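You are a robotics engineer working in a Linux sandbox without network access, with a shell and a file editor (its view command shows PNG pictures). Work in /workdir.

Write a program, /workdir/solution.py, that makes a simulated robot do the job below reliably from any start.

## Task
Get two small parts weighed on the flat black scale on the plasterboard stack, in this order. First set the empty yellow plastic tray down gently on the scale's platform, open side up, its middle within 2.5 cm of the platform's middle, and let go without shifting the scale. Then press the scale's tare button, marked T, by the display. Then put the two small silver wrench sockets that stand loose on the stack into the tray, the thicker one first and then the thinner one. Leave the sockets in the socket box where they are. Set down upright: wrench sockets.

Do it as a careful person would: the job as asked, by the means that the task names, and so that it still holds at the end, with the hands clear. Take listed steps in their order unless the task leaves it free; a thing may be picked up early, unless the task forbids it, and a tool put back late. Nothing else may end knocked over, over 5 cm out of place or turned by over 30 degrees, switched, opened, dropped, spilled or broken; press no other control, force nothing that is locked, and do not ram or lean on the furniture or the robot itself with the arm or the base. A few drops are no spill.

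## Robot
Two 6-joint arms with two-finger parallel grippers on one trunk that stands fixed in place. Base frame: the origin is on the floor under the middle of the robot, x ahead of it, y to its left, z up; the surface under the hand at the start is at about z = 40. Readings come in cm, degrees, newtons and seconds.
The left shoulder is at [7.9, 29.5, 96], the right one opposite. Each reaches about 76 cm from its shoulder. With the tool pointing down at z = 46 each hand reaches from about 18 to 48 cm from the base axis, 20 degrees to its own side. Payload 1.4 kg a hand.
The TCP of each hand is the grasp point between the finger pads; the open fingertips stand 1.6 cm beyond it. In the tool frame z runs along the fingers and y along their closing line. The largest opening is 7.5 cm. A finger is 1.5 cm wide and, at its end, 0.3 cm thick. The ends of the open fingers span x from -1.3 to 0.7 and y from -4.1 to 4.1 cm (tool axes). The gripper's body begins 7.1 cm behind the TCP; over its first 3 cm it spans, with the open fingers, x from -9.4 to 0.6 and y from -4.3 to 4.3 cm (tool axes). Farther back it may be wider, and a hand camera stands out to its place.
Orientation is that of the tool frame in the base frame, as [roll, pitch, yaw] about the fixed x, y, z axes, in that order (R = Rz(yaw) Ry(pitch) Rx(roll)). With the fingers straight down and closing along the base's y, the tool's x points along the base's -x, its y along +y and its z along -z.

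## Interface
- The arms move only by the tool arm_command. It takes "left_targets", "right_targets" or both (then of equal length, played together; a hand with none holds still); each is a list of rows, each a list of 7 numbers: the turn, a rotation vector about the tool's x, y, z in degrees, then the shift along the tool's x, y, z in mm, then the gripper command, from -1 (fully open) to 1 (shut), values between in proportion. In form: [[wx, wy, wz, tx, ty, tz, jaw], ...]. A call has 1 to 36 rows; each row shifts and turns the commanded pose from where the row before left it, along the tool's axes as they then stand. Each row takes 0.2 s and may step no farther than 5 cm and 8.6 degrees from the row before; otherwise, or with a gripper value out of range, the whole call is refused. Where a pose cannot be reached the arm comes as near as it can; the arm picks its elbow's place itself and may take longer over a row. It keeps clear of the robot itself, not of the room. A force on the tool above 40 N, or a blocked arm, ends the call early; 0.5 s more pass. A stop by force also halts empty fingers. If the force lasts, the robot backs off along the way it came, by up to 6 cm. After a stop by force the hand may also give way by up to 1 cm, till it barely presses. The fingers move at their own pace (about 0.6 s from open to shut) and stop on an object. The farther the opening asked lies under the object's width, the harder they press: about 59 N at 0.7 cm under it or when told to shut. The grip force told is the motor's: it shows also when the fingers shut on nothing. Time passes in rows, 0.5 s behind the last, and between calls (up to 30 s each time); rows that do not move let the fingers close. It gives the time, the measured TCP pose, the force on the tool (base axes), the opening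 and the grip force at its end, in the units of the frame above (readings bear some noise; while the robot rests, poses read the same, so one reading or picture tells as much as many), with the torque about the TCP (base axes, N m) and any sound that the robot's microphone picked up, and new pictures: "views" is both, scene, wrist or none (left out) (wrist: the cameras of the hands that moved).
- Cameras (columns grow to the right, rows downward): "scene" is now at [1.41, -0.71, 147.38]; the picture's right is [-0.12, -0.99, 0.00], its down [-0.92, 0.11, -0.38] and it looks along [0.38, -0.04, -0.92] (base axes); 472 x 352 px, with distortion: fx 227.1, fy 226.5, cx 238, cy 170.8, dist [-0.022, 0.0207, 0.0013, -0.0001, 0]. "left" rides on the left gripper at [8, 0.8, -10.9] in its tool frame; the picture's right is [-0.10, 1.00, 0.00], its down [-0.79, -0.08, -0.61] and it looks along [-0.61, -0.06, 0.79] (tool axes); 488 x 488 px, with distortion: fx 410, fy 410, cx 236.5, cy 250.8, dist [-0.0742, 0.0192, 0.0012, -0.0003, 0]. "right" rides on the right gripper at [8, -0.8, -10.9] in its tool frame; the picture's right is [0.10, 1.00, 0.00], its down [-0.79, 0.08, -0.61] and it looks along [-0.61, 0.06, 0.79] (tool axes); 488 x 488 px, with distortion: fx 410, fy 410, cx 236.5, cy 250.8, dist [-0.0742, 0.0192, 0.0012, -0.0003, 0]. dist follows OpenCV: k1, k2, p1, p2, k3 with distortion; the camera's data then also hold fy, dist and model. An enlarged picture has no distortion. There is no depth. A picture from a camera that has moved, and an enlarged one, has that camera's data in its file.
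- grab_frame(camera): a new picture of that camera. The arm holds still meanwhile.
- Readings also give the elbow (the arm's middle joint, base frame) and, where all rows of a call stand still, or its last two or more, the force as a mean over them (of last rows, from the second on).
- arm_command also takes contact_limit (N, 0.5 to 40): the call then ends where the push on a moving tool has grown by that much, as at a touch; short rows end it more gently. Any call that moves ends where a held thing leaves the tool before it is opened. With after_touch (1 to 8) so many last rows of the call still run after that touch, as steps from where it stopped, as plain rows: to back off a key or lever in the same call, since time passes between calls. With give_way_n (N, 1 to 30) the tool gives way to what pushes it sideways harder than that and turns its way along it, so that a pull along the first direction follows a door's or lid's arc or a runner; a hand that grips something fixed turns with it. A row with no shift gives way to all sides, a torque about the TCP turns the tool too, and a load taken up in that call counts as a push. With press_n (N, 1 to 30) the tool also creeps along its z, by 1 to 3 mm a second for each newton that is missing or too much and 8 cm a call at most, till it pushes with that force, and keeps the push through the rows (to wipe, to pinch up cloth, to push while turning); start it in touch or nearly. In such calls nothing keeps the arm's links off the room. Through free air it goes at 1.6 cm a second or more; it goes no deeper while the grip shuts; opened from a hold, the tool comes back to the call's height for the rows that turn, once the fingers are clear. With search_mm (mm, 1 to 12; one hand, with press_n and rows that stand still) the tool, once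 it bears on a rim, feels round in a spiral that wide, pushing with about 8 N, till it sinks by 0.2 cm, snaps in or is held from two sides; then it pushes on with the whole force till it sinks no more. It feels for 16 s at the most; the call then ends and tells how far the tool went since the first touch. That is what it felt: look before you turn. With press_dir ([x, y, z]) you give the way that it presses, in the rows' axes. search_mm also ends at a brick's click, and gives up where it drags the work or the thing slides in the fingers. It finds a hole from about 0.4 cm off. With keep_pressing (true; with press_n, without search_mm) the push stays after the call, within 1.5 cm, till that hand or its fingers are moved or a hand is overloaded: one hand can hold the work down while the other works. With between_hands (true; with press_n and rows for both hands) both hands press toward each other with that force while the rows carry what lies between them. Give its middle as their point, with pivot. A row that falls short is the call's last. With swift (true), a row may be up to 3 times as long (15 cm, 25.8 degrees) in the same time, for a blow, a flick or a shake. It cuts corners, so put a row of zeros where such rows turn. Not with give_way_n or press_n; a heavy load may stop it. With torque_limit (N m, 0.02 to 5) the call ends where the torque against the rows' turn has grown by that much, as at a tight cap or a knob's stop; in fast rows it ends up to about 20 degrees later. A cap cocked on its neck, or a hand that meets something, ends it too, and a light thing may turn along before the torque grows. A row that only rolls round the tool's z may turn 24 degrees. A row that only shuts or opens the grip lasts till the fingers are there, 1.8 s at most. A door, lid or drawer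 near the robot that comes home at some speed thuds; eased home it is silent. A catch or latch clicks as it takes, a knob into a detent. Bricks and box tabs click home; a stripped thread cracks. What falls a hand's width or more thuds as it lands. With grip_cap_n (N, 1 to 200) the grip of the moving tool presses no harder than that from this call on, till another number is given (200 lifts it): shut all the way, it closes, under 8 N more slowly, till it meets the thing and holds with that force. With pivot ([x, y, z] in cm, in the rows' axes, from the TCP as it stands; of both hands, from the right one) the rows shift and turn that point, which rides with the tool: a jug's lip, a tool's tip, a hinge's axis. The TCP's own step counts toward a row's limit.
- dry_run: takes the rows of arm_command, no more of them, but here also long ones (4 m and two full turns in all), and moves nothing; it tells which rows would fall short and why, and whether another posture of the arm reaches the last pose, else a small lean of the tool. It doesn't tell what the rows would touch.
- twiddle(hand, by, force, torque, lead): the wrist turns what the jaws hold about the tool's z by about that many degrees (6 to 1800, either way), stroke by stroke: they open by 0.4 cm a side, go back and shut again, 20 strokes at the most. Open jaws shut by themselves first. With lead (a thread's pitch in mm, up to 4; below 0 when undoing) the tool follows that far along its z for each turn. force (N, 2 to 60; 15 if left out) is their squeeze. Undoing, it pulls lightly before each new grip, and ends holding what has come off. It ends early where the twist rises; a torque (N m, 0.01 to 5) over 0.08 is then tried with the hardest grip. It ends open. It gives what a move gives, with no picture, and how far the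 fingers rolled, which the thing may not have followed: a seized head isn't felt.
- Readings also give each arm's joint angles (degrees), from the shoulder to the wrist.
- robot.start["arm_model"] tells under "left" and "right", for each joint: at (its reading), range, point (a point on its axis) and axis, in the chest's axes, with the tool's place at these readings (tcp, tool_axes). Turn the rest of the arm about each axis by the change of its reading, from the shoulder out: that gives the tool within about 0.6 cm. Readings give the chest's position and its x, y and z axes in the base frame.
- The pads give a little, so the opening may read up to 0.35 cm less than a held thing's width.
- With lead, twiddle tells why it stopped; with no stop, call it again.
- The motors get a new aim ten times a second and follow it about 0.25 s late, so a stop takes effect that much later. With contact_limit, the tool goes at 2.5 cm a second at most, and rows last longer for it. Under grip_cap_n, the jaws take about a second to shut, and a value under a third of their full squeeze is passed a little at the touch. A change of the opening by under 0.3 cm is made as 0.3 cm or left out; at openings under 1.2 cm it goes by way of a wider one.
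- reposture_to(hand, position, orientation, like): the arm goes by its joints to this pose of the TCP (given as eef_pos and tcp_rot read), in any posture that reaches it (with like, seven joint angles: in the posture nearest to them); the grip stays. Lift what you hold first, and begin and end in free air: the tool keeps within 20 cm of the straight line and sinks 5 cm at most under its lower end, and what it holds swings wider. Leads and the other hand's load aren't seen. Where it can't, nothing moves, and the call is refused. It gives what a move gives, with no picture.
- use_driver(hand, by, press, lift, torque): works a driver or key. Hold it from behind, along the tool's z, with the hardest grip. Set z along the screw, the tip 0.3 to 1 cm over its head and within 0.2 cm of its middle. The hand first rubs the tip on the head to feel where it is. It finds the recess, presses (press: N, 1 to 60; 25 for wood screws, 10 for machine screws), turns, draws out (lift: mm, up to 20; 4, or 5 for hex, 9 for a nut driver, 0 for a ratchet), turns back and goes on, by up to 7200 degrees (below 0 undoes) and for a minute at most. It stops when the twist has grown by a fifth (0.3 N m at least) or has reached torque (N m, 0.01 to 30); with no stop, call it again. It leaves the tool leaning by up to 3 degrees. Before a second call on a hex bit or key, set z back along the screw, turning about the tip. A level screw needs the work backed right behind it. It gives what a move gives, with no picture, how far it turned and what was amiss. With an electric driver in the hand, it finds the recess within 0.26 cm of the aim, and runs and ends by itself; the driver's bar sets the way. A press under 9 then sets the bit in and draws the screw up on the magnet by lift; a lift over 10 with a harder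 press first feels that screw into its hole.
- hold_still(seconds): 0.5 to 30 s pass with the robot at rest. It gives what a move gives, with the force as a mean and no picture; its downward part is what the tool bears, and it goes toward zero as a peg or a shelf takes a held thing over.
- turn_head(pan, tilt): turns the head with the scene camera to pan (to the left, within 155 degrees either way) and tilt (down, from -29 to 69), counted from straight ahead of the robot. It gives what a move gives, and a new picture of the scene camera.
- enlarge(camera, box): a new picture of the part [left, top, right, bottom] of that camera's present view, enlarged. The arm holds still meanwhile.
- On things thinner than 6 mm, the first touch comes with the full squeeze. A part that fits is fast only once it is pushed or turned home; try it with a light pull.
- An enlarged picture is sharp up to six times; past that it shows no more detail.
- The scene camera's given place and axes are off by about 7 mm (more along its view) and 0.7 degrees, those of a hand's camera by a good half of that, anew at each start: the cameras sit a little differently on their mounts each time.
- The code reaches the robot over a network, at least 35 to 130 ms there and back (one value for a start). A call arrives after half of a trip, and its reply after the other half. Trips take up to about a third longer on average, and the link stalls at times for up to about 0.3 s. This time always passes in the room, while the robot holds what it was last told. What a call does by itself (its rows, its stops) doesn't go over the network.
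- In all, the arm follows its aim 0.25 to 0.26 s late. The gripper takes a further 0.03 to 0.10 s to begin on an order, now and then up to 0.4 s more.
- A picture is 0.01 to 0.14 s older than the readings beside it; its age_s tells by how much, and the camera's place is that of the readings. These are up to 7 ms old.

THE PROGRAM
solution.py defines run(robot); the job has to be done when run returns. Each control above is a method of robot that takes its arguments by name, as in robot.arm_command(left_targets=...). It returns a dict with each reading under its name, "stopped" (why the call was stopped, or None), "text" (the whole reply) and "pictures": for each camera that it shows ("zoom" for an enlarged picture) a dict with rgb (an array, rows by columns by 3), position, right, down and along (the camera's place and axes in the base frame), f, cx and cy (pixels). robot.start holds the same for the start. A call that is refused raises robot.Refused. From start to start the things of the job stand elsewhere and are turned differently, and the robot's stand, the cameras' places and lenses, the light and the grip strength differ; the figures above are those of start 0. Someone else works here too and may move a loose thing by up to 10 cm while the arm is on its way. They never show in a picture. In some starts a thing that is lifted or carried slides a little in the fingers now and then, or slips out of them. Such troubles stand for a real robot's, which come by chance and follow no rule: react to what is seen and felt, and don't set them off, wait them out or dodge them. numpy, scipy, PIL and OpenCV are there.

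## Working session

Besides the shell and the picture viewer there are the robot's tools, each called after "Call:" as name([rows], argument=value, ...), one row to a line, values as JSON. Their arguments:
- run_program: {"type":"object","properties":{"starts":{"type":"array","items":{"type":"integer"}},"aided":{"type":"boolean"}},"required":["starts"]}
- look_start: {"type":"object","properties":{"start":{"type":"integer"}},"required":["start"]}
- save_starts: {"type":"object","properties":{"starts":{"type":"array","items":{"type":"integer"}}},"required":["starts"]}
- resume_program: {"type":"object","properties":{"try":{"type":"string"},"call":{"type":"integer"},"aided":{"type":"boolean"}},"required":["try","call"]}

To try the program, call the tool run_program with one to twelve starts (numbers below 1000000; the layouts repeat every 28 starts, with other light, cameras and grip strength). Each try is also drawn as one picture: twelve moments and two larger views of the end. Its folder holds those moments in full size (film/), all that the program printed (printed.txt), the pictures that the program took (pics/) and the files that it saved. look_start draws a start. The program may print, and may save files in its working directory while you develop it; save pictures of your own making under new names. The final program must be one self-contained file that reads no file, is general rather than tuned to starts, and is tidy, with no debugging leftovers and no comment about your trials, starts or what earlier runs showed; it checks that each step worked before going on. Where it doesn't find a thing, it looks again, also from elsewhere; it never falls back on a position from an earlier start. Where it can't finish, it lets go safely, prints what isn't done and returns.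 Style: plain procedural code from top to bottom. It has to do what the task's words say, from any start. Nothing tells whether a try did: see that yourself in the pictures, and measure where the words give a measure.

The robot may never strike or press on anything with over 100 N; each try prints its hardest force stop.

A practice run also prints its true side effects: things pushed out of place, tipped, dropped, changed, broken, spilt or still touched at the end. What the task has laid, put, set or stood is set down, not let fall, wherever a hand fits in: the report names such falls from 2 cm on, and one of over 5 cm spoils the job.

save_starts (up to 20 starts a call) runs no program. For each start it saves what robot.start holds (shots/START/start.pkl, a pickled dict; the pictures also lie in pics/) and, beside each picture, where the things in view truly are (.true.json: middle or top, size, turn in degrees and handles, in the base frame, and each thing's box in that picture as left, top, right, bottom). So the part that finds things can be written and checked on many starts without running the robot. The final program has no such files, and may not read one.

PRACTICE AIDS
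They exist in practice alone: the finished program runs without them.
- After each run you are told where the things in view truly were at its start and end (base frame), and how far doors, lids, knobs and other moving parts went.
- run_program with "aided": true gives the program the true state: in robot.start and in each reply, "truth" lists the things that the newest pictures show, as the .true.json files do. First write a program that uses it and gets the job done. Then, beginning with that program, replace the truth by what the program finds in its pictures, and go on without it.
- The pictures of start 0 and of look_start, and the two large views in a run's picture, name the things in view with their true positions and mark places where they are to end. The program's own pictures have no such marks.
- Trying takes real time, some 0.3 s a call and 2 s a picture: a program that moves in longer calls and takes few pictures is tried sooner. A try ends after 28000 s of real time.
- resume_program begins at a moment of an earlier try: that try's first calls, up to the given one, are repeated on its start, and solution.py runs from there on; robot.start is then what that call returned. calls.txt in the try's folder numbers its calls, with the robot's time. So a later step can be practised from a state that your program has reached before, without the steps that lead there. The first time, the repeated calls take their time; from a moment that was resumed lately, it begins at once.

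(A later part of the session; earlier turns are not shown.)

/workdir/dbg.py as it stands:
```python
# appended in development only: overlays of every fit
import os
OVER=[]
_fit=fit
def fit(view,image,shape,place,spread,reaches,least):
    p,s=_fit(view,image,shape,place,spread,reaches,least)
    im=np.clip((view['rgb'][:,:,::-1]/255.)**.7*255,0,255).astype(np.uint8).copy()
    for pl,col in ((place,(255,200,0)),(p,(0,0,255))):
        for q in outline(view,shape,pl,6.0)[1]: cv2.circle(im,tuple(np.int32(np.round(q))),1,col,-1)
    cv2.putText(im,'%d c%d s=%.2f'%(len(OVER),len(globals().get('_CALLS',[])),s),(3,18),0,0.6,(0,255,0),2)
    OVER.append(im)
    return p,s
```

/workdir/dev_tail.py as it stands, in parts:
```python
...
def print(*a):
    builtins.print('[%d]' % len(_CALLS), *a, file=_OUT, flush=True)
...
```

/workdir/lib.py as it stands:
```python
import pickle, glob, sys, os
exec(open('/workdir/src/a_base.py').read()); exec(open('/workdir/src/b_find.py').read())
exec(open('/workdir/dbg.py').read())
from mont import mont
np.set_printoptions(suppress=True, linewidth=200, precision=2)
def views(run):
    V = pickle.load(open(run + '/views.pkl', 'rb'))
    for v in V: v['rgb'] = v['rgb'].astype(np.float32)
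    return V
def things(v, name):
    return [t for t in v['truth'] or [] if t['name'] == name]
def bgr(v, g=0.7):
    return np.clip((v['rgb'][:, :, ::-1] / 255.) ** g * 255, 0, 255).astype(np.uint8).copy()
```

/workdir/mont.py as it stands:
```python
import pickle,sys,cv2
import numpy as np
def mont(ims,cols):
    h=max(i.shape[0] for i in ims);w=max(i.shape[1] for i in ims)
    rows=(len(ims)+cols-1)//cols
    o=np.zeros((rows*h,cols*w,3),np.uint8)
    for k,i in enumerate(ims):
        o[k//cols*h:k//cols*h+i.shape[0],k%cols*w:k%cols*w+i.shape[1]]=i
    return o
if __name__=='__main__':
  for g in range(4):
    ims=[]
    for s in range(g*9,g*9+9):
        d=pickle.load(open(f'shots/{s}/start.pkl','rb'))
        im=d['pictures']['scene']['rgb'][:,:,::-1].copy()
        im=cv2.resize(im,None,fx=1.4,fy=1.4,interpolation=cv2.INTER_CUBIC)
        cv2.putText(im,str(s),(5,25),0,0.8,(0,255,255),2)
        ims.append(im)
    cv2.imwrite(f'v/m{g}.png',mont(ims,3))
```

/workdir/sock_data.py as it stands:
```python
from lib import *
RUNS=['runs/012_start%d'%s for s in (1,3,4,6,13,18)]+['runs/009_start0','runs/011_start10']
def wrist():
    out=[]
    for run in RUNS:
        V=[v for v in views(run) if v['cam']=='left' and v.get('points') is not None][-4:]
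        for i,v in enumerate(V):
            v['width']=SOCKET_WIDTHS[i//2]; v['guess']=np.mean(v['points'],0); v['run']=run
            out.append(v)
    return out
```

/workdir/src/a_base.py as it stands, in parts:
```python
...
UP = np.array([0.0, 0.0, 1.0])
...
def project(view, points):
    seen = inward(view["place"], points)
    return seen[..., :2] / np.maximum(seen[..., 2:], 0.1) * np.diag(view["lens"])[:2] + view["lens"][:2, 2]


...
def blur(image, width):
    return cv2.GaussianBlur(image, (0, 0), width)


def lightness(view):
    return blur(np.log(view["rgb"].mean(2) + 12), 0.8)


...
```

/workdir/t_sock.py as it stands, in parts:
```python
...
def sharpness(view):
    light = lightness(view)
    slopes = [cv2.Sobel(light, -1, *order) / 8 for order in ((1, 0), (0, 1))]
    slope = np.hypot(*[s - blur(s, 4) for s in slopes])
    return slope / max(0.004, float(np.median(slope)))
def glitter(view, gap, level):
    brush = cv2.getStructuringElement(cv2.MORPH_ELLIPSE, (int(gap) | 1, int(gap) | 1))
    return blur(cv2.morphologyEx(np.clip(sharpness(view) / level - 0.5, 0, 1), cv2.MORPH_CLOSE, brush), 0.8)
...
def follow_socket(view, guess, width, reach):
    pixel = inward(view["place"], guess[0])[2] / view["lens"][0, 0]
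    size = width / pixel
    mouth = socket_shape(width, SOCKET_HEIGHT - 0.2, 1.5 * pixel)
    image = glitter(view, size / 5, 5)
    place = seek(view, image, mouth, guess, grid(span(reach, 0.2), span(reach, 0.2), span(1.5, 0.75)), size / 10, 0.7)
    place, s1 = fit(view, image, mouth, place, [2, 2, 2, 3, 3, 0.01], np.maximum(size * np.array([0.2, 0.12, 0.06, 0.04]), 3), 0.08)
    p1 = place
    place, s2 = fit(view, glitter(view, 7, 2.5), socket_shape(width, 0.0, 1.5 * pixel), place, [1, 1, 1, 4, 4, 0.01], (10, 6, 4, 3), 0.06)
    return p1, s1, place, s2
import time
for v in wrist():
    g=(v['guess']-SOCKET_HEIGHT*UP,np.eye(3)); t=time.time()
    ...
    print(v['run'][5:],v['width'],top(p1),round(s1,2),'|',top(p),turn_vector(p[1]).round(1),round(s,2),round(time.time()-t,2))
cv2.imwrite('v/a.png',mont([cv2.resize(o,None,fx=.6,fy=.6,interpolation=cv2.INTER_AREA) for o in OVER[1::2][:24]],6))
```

View /workdir/v/a.png

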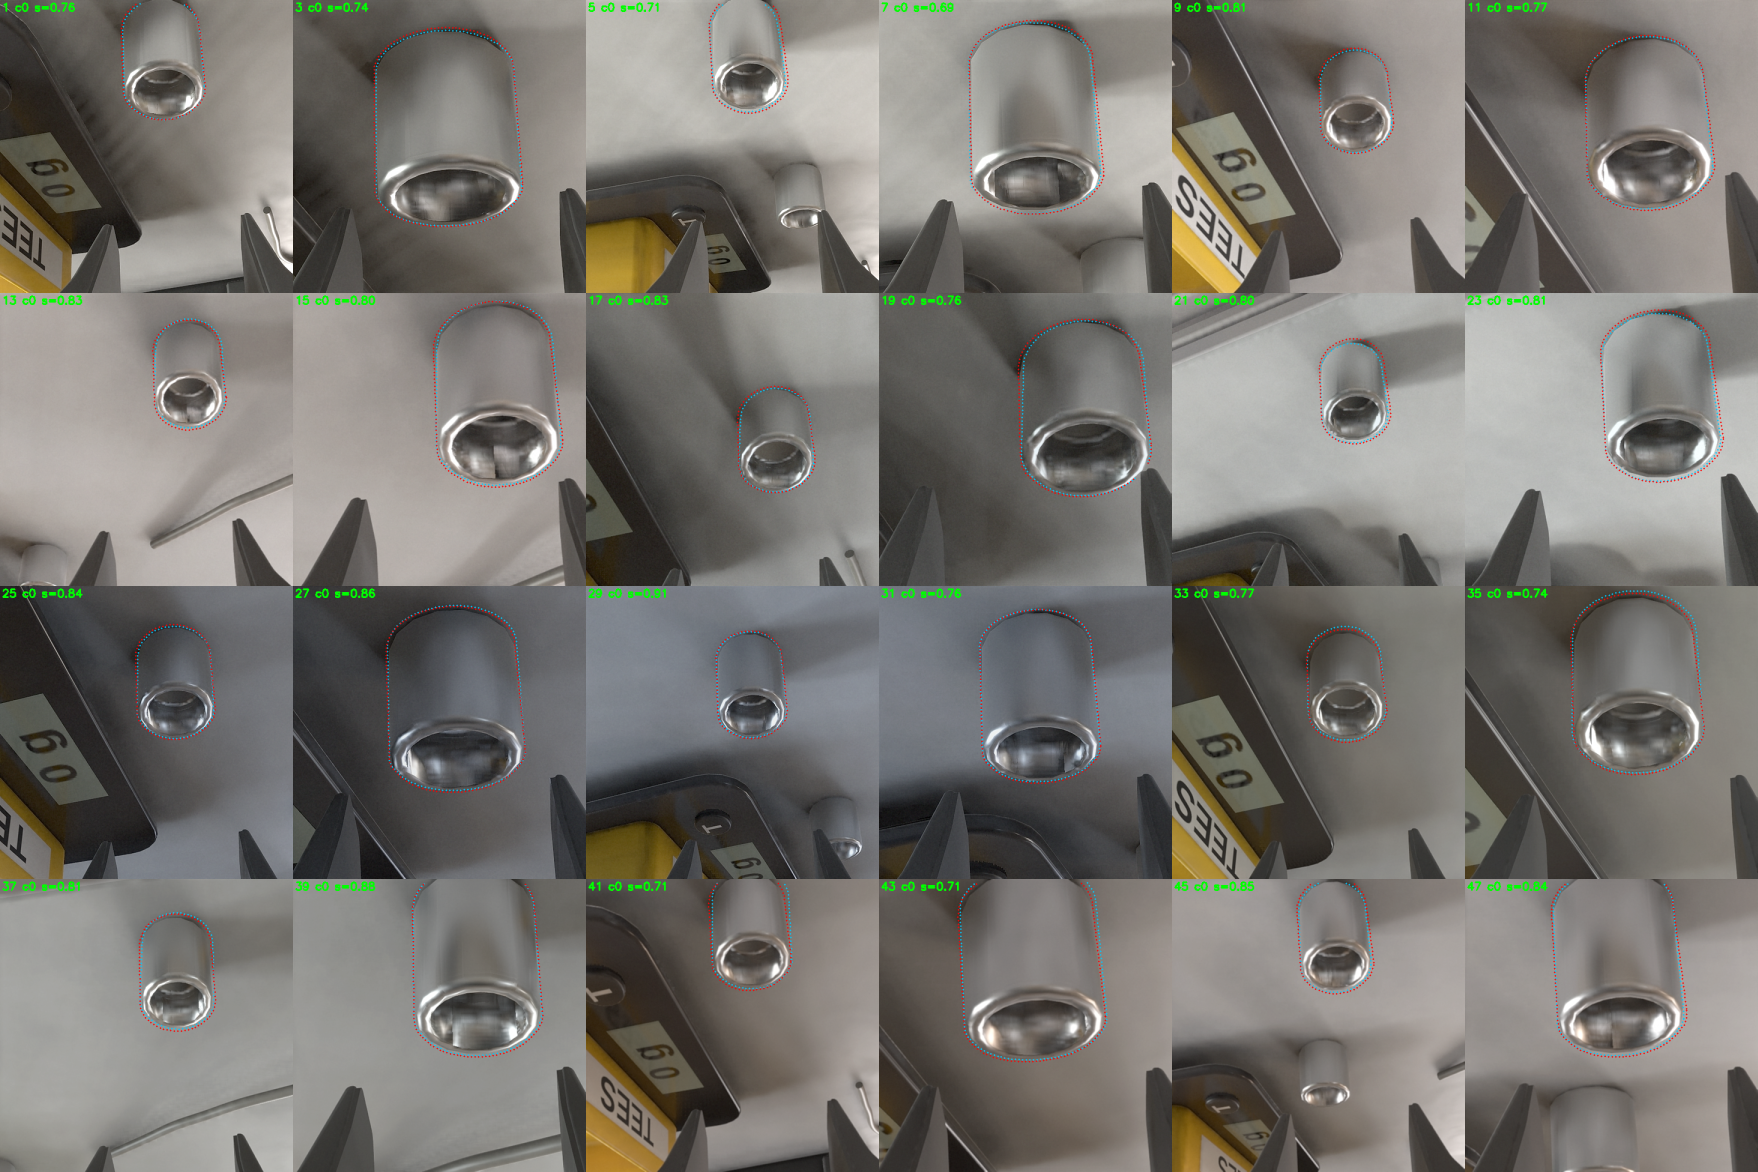

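```bash
cd /workdir && python - <<'E'
import re
s=open('t_sock.py').read()
s=s.replace("slope = np.hypot(*[s - blur(s, 4) for s in slopes])","slope = np.minimum(np.hypot(*slopes), np.hypot(*[s - blur(s, 4) for s in slopes]))")
s=s.replace("glitter(view, 7, 2.5)","glitter(view, 7, 3)")
s=s.replace("cv2.imwrite('v/a.png',mont([cv2.resize(o,None,fx=.6,fy=.6,interpolation=cv2.INTER_AREA) for o in OVER[1::2][:24]],6))","cv2.imwrite('v/a.png',mont([OVER[1::2][k] for k in (1,5,9,12,15,21)],3))")
s=s.replace("for v in wrist():","for v in wrist()[:24]:")
open('t_sock.py','w').write(s)
E
python t_sock.py
```

```text
012_start1 2.6 [-0.03 -0.02  0.47] 0.75 | [-0.15  0.    0.6 ] [-0.1  5.1 -0. ] 0.85 0.07
012_start1 2.6 [ 0.01 -0.18  0.61] 0.77 | [-0.17 -0.11  0.66] [-0.2  2.9 -0.1] 0.84 0.11
012_start1 2.3 [-0.52 -0.    0.54] 0.83 | [-0.67  0.02  0.72] [0.4 5.2 0. ] 0.91 0.06
012_start1 2.3 [-0.5  -0.03  0.67] 0.73 | [-0.55 -0.02  0.69] [0.3 4.3 0. ] 0.83 0.09
012_start3 2.6 [ 1.03  0.4  -0.63] 0.79 | [ 0.81  0.44 -0.36] [ 1.   2.2 -0. ] 0.8 0.07
012_start3 2.6 [ 0.89  0.3  -0.41] 0.7 | [ 0.73  0.34 -0.32] [ 0.6  1.7 -0. ] 0.75 0.1
012_start3 2.3 [ 0.42  0.81 -0.47] 0.76 | [ 0.26  0.82 -0.25] [ 0.6  2.8 -0. ] 0.83 0.07
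012_start3 2.3 [ 0.34  0.76 -0.38] 0.81 | [ 0.28  0.76 -0.31] [ 0.9  3.7 -0. ] 0.88 0.09
012_start4 2.6 [ 1.21  0.73 -0.95] 0.84 | [ 0.91  0.76 -0.56] [ 0.7  3.  -0. ] 0.82 0.06
012_start4 2.6 [ 1.14  0.77 -0.73] 0.54 | [ 0.97  0.79 -0.59] [ 0.8  3.8 -0.1] 0.73 0.11
012_start4 2.3 [ 0.36  0.65 -0.42] 0.86 | [ 0.08  0.71 -0.09] [ 1.2  3.1 -0. ] 0.89 0.07
012_start4 2.3 [ 0.3   0.76 -0.27] 0.78 | [ 0.2   0.78 -0.18] [0.5 2.9 0. ] 0.85 0.09
012_start6 2.6 [ 0.54  0.18 -0.32] 0.78 | [ 0.28  0.24 -0.04] [ 1.   4.5 -0.1] 0.86 0.06
012_start6 2.6 [0.29 0.   0.02] 0.5 | [0.19 0.04 0.07] [ 0.5  3.7 -0. ] 0.86 0.1
012_start6 2.3 [ 0.07  0.07 -0.09] 0.73 | [-0.08  0.11  0.08] [0.9 4.7 0. ] 0.98 0.06
012_start6 2.3 [ 0.18 -0.01 -0.03] 0.83 | [-0.06  0.07  0.13] [ 0.9  3.6 -0. ] 0.87 0.08
012_start13 2.6 [ 0.46  0.15 -0.72] 0.9 | [ 0.2   0.2  -0.41] [ 0.2  1.8 -0. ] 0.83 0.06
012_start13 2.6 [ 0.32  0.16 -0.56] 0.79 | [ 0.25  0.2  -0.5 ] [-0.2  3.1 -0. ] 0.84 0.09
012_start13 2.3 [ 0.17  0.45 -0.59] 0.88 | [ 0.02  0.46 -0.43] [-0.1  2.6 -0. ] 0.83 0.06
012_start13 2.3 [ 0.08  0.42 -0.45] 0.78 | [ 0.04  0.42 -0.42] [0.2 2.8 0. ] 0.92 0.09
012_start18 2.6 [ 0.23  0.02 -0.64] 0.69 | [ 0.12  0.05 -0.51] [-0.6  4.9 -0.1] 0.89 0.06
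012_start18 2.6 [ 0.06 -0.09 -0.41] 0.72 | [ 0.11 -0.1  -0.43] [-0.4  3.7 -0. ] 0.91 0.1
012_start18 2.3 [ 0.02  0.01 -0.57] 0.83 | [-0.23  0.06 -0.3 ] [-0.6  4.  -0. ] 0.88 0.06
012_start18 2.3 [-0.14 -0.07 -0.38] 0.82 | [-0.17 -0.06 -0.36] [-0.5  3.  -0. ] 0.95 0.09
```

View /workdir/v/a.png

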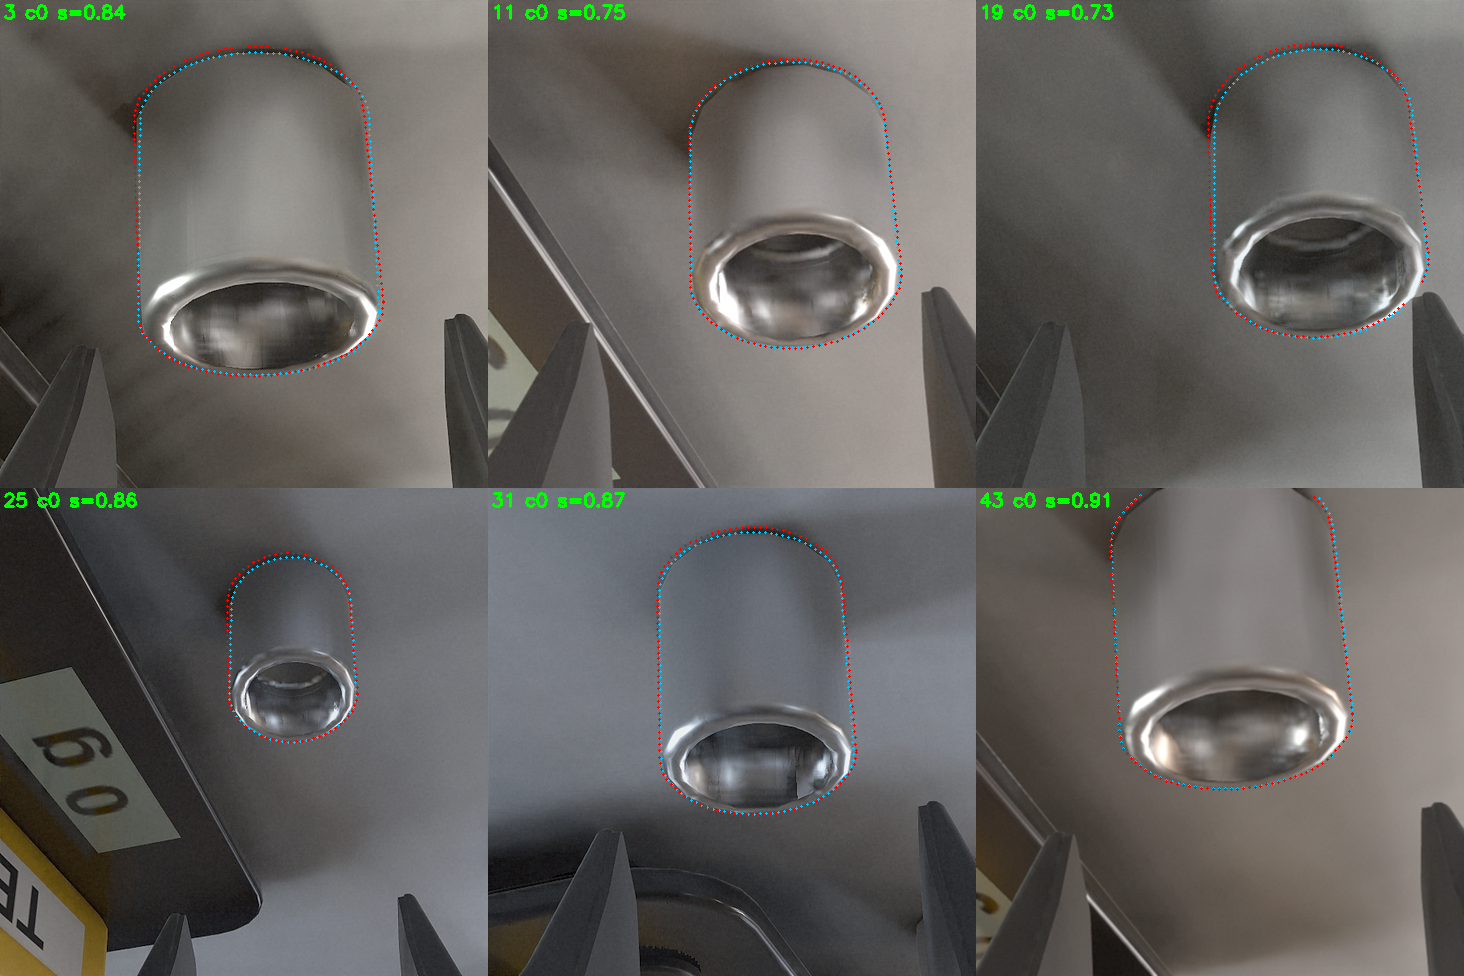

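```bash
cd /workdir && python - <<'E'
from lib import *
ims=[]
for run in ['runs/012_start%d'%s for s in (1,3,4,6,13,18)]+['runs/009_start0','runs/011_start10']:
    v=[v for v in views(run) if v['cam']=='scene' and np.ndim(v['half'])==0 and v['half']<=13][-1]
    T=things(v,'wrench socket')
    print(run,v['rgb'].shape,v['lens'][0,0],[(t['centre'],t['size']) for t in T])
    row=[]
    for t in T:
        c=np.int32(project(v,np.array(t['centre'])+1.3*UP))
        im=cv2.getRectSubPix(bgr(v),(80,80),(float(c[0]),float(c[1])))
        L=lightness(v); s=np.hypot(cv2.Sobel(L,-1,1,0),cv2.Sobel(L,-1,0,1))/8
        g=cv2.cvtColor(np.clip((s/0.2)**.6*255,0,255).astype(np.uint8),cv2.COLOR_GRAY2BGR)
        g=cv2.getRectSubPix(g,(80,80),(float(c[0]),float(c[1])))
        ims+= [cv2.resize(im,None,fx=2.5,fy=2.5,interpolation=cv2.INTER_CUBIC),cv2.resize(g,None,fx=2.5,fy=2.5,interpolation=cv2.INTER_CUBIC)]
cv2.imwrite('v/a.png',mont(ims,8))
E
```

```text
runs/012_start1 (351, 472, 3) 1316.0 [([43.8, 24.4, 41.3], [2.6, 2.6, 2.6]), ([34.3, 23.5, 41.3], [2.3, 2.3, 2.6])]
runs/012_start3 (351, 472, 3) 1468.4 [([42.0, 19.0, 41.3], [2.6, 2.6, 2.6]), ([30.5, 28.7, 41.3], [2.3, 2.3, 2.6])]
runs/012_start4 (351, 472, 3) 1379.2 [([44.2, 21.4, 41.3], [2.6, 2.6, 2.6]), ([28.9, 21.5, 41.3], [2.3, 2.3, 2.6])]
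runs/012_start6 (351, 472, 3) 1168.7 [([47.0, 19.0, 41.3], [2.6, 2.6, 2.6]), ([36.4, 17.5, 41.3], [2.3, 2.3, 2.6])]
runs/012_start13 (351, 472, 3) 1263.8 [([47.0, 19.0, 41.3], [2.6, 2.6, 2.6]), ([33.4, 31.2, 41.3], [2.3, 2.3, 2.6])]
runs/012_start18 (351, 472, 3) 1491.8 [([47.8, 19.3, 41.3], [2.6, 2.6, 2.6]), ([39.4, 21.5, 41.3], [2.3, 2.3, 2.6])]
runs/009_start0 (351, 472, 3) 1342.6 [([44.6, 21.2, 41.3], [2.6, 2.6, 2.6]), ([33.1, 24.5, 41.3], [2.3, 2.3, 2.6])]
runs/011_start10 (351, 472, 3) 1207.3 [([52.0, 19.0, 41.3], [2.6, 2.6, 2.6]), ([37.8, 20.0, 41.3], [2.3, 2.3, 2.6])]
```

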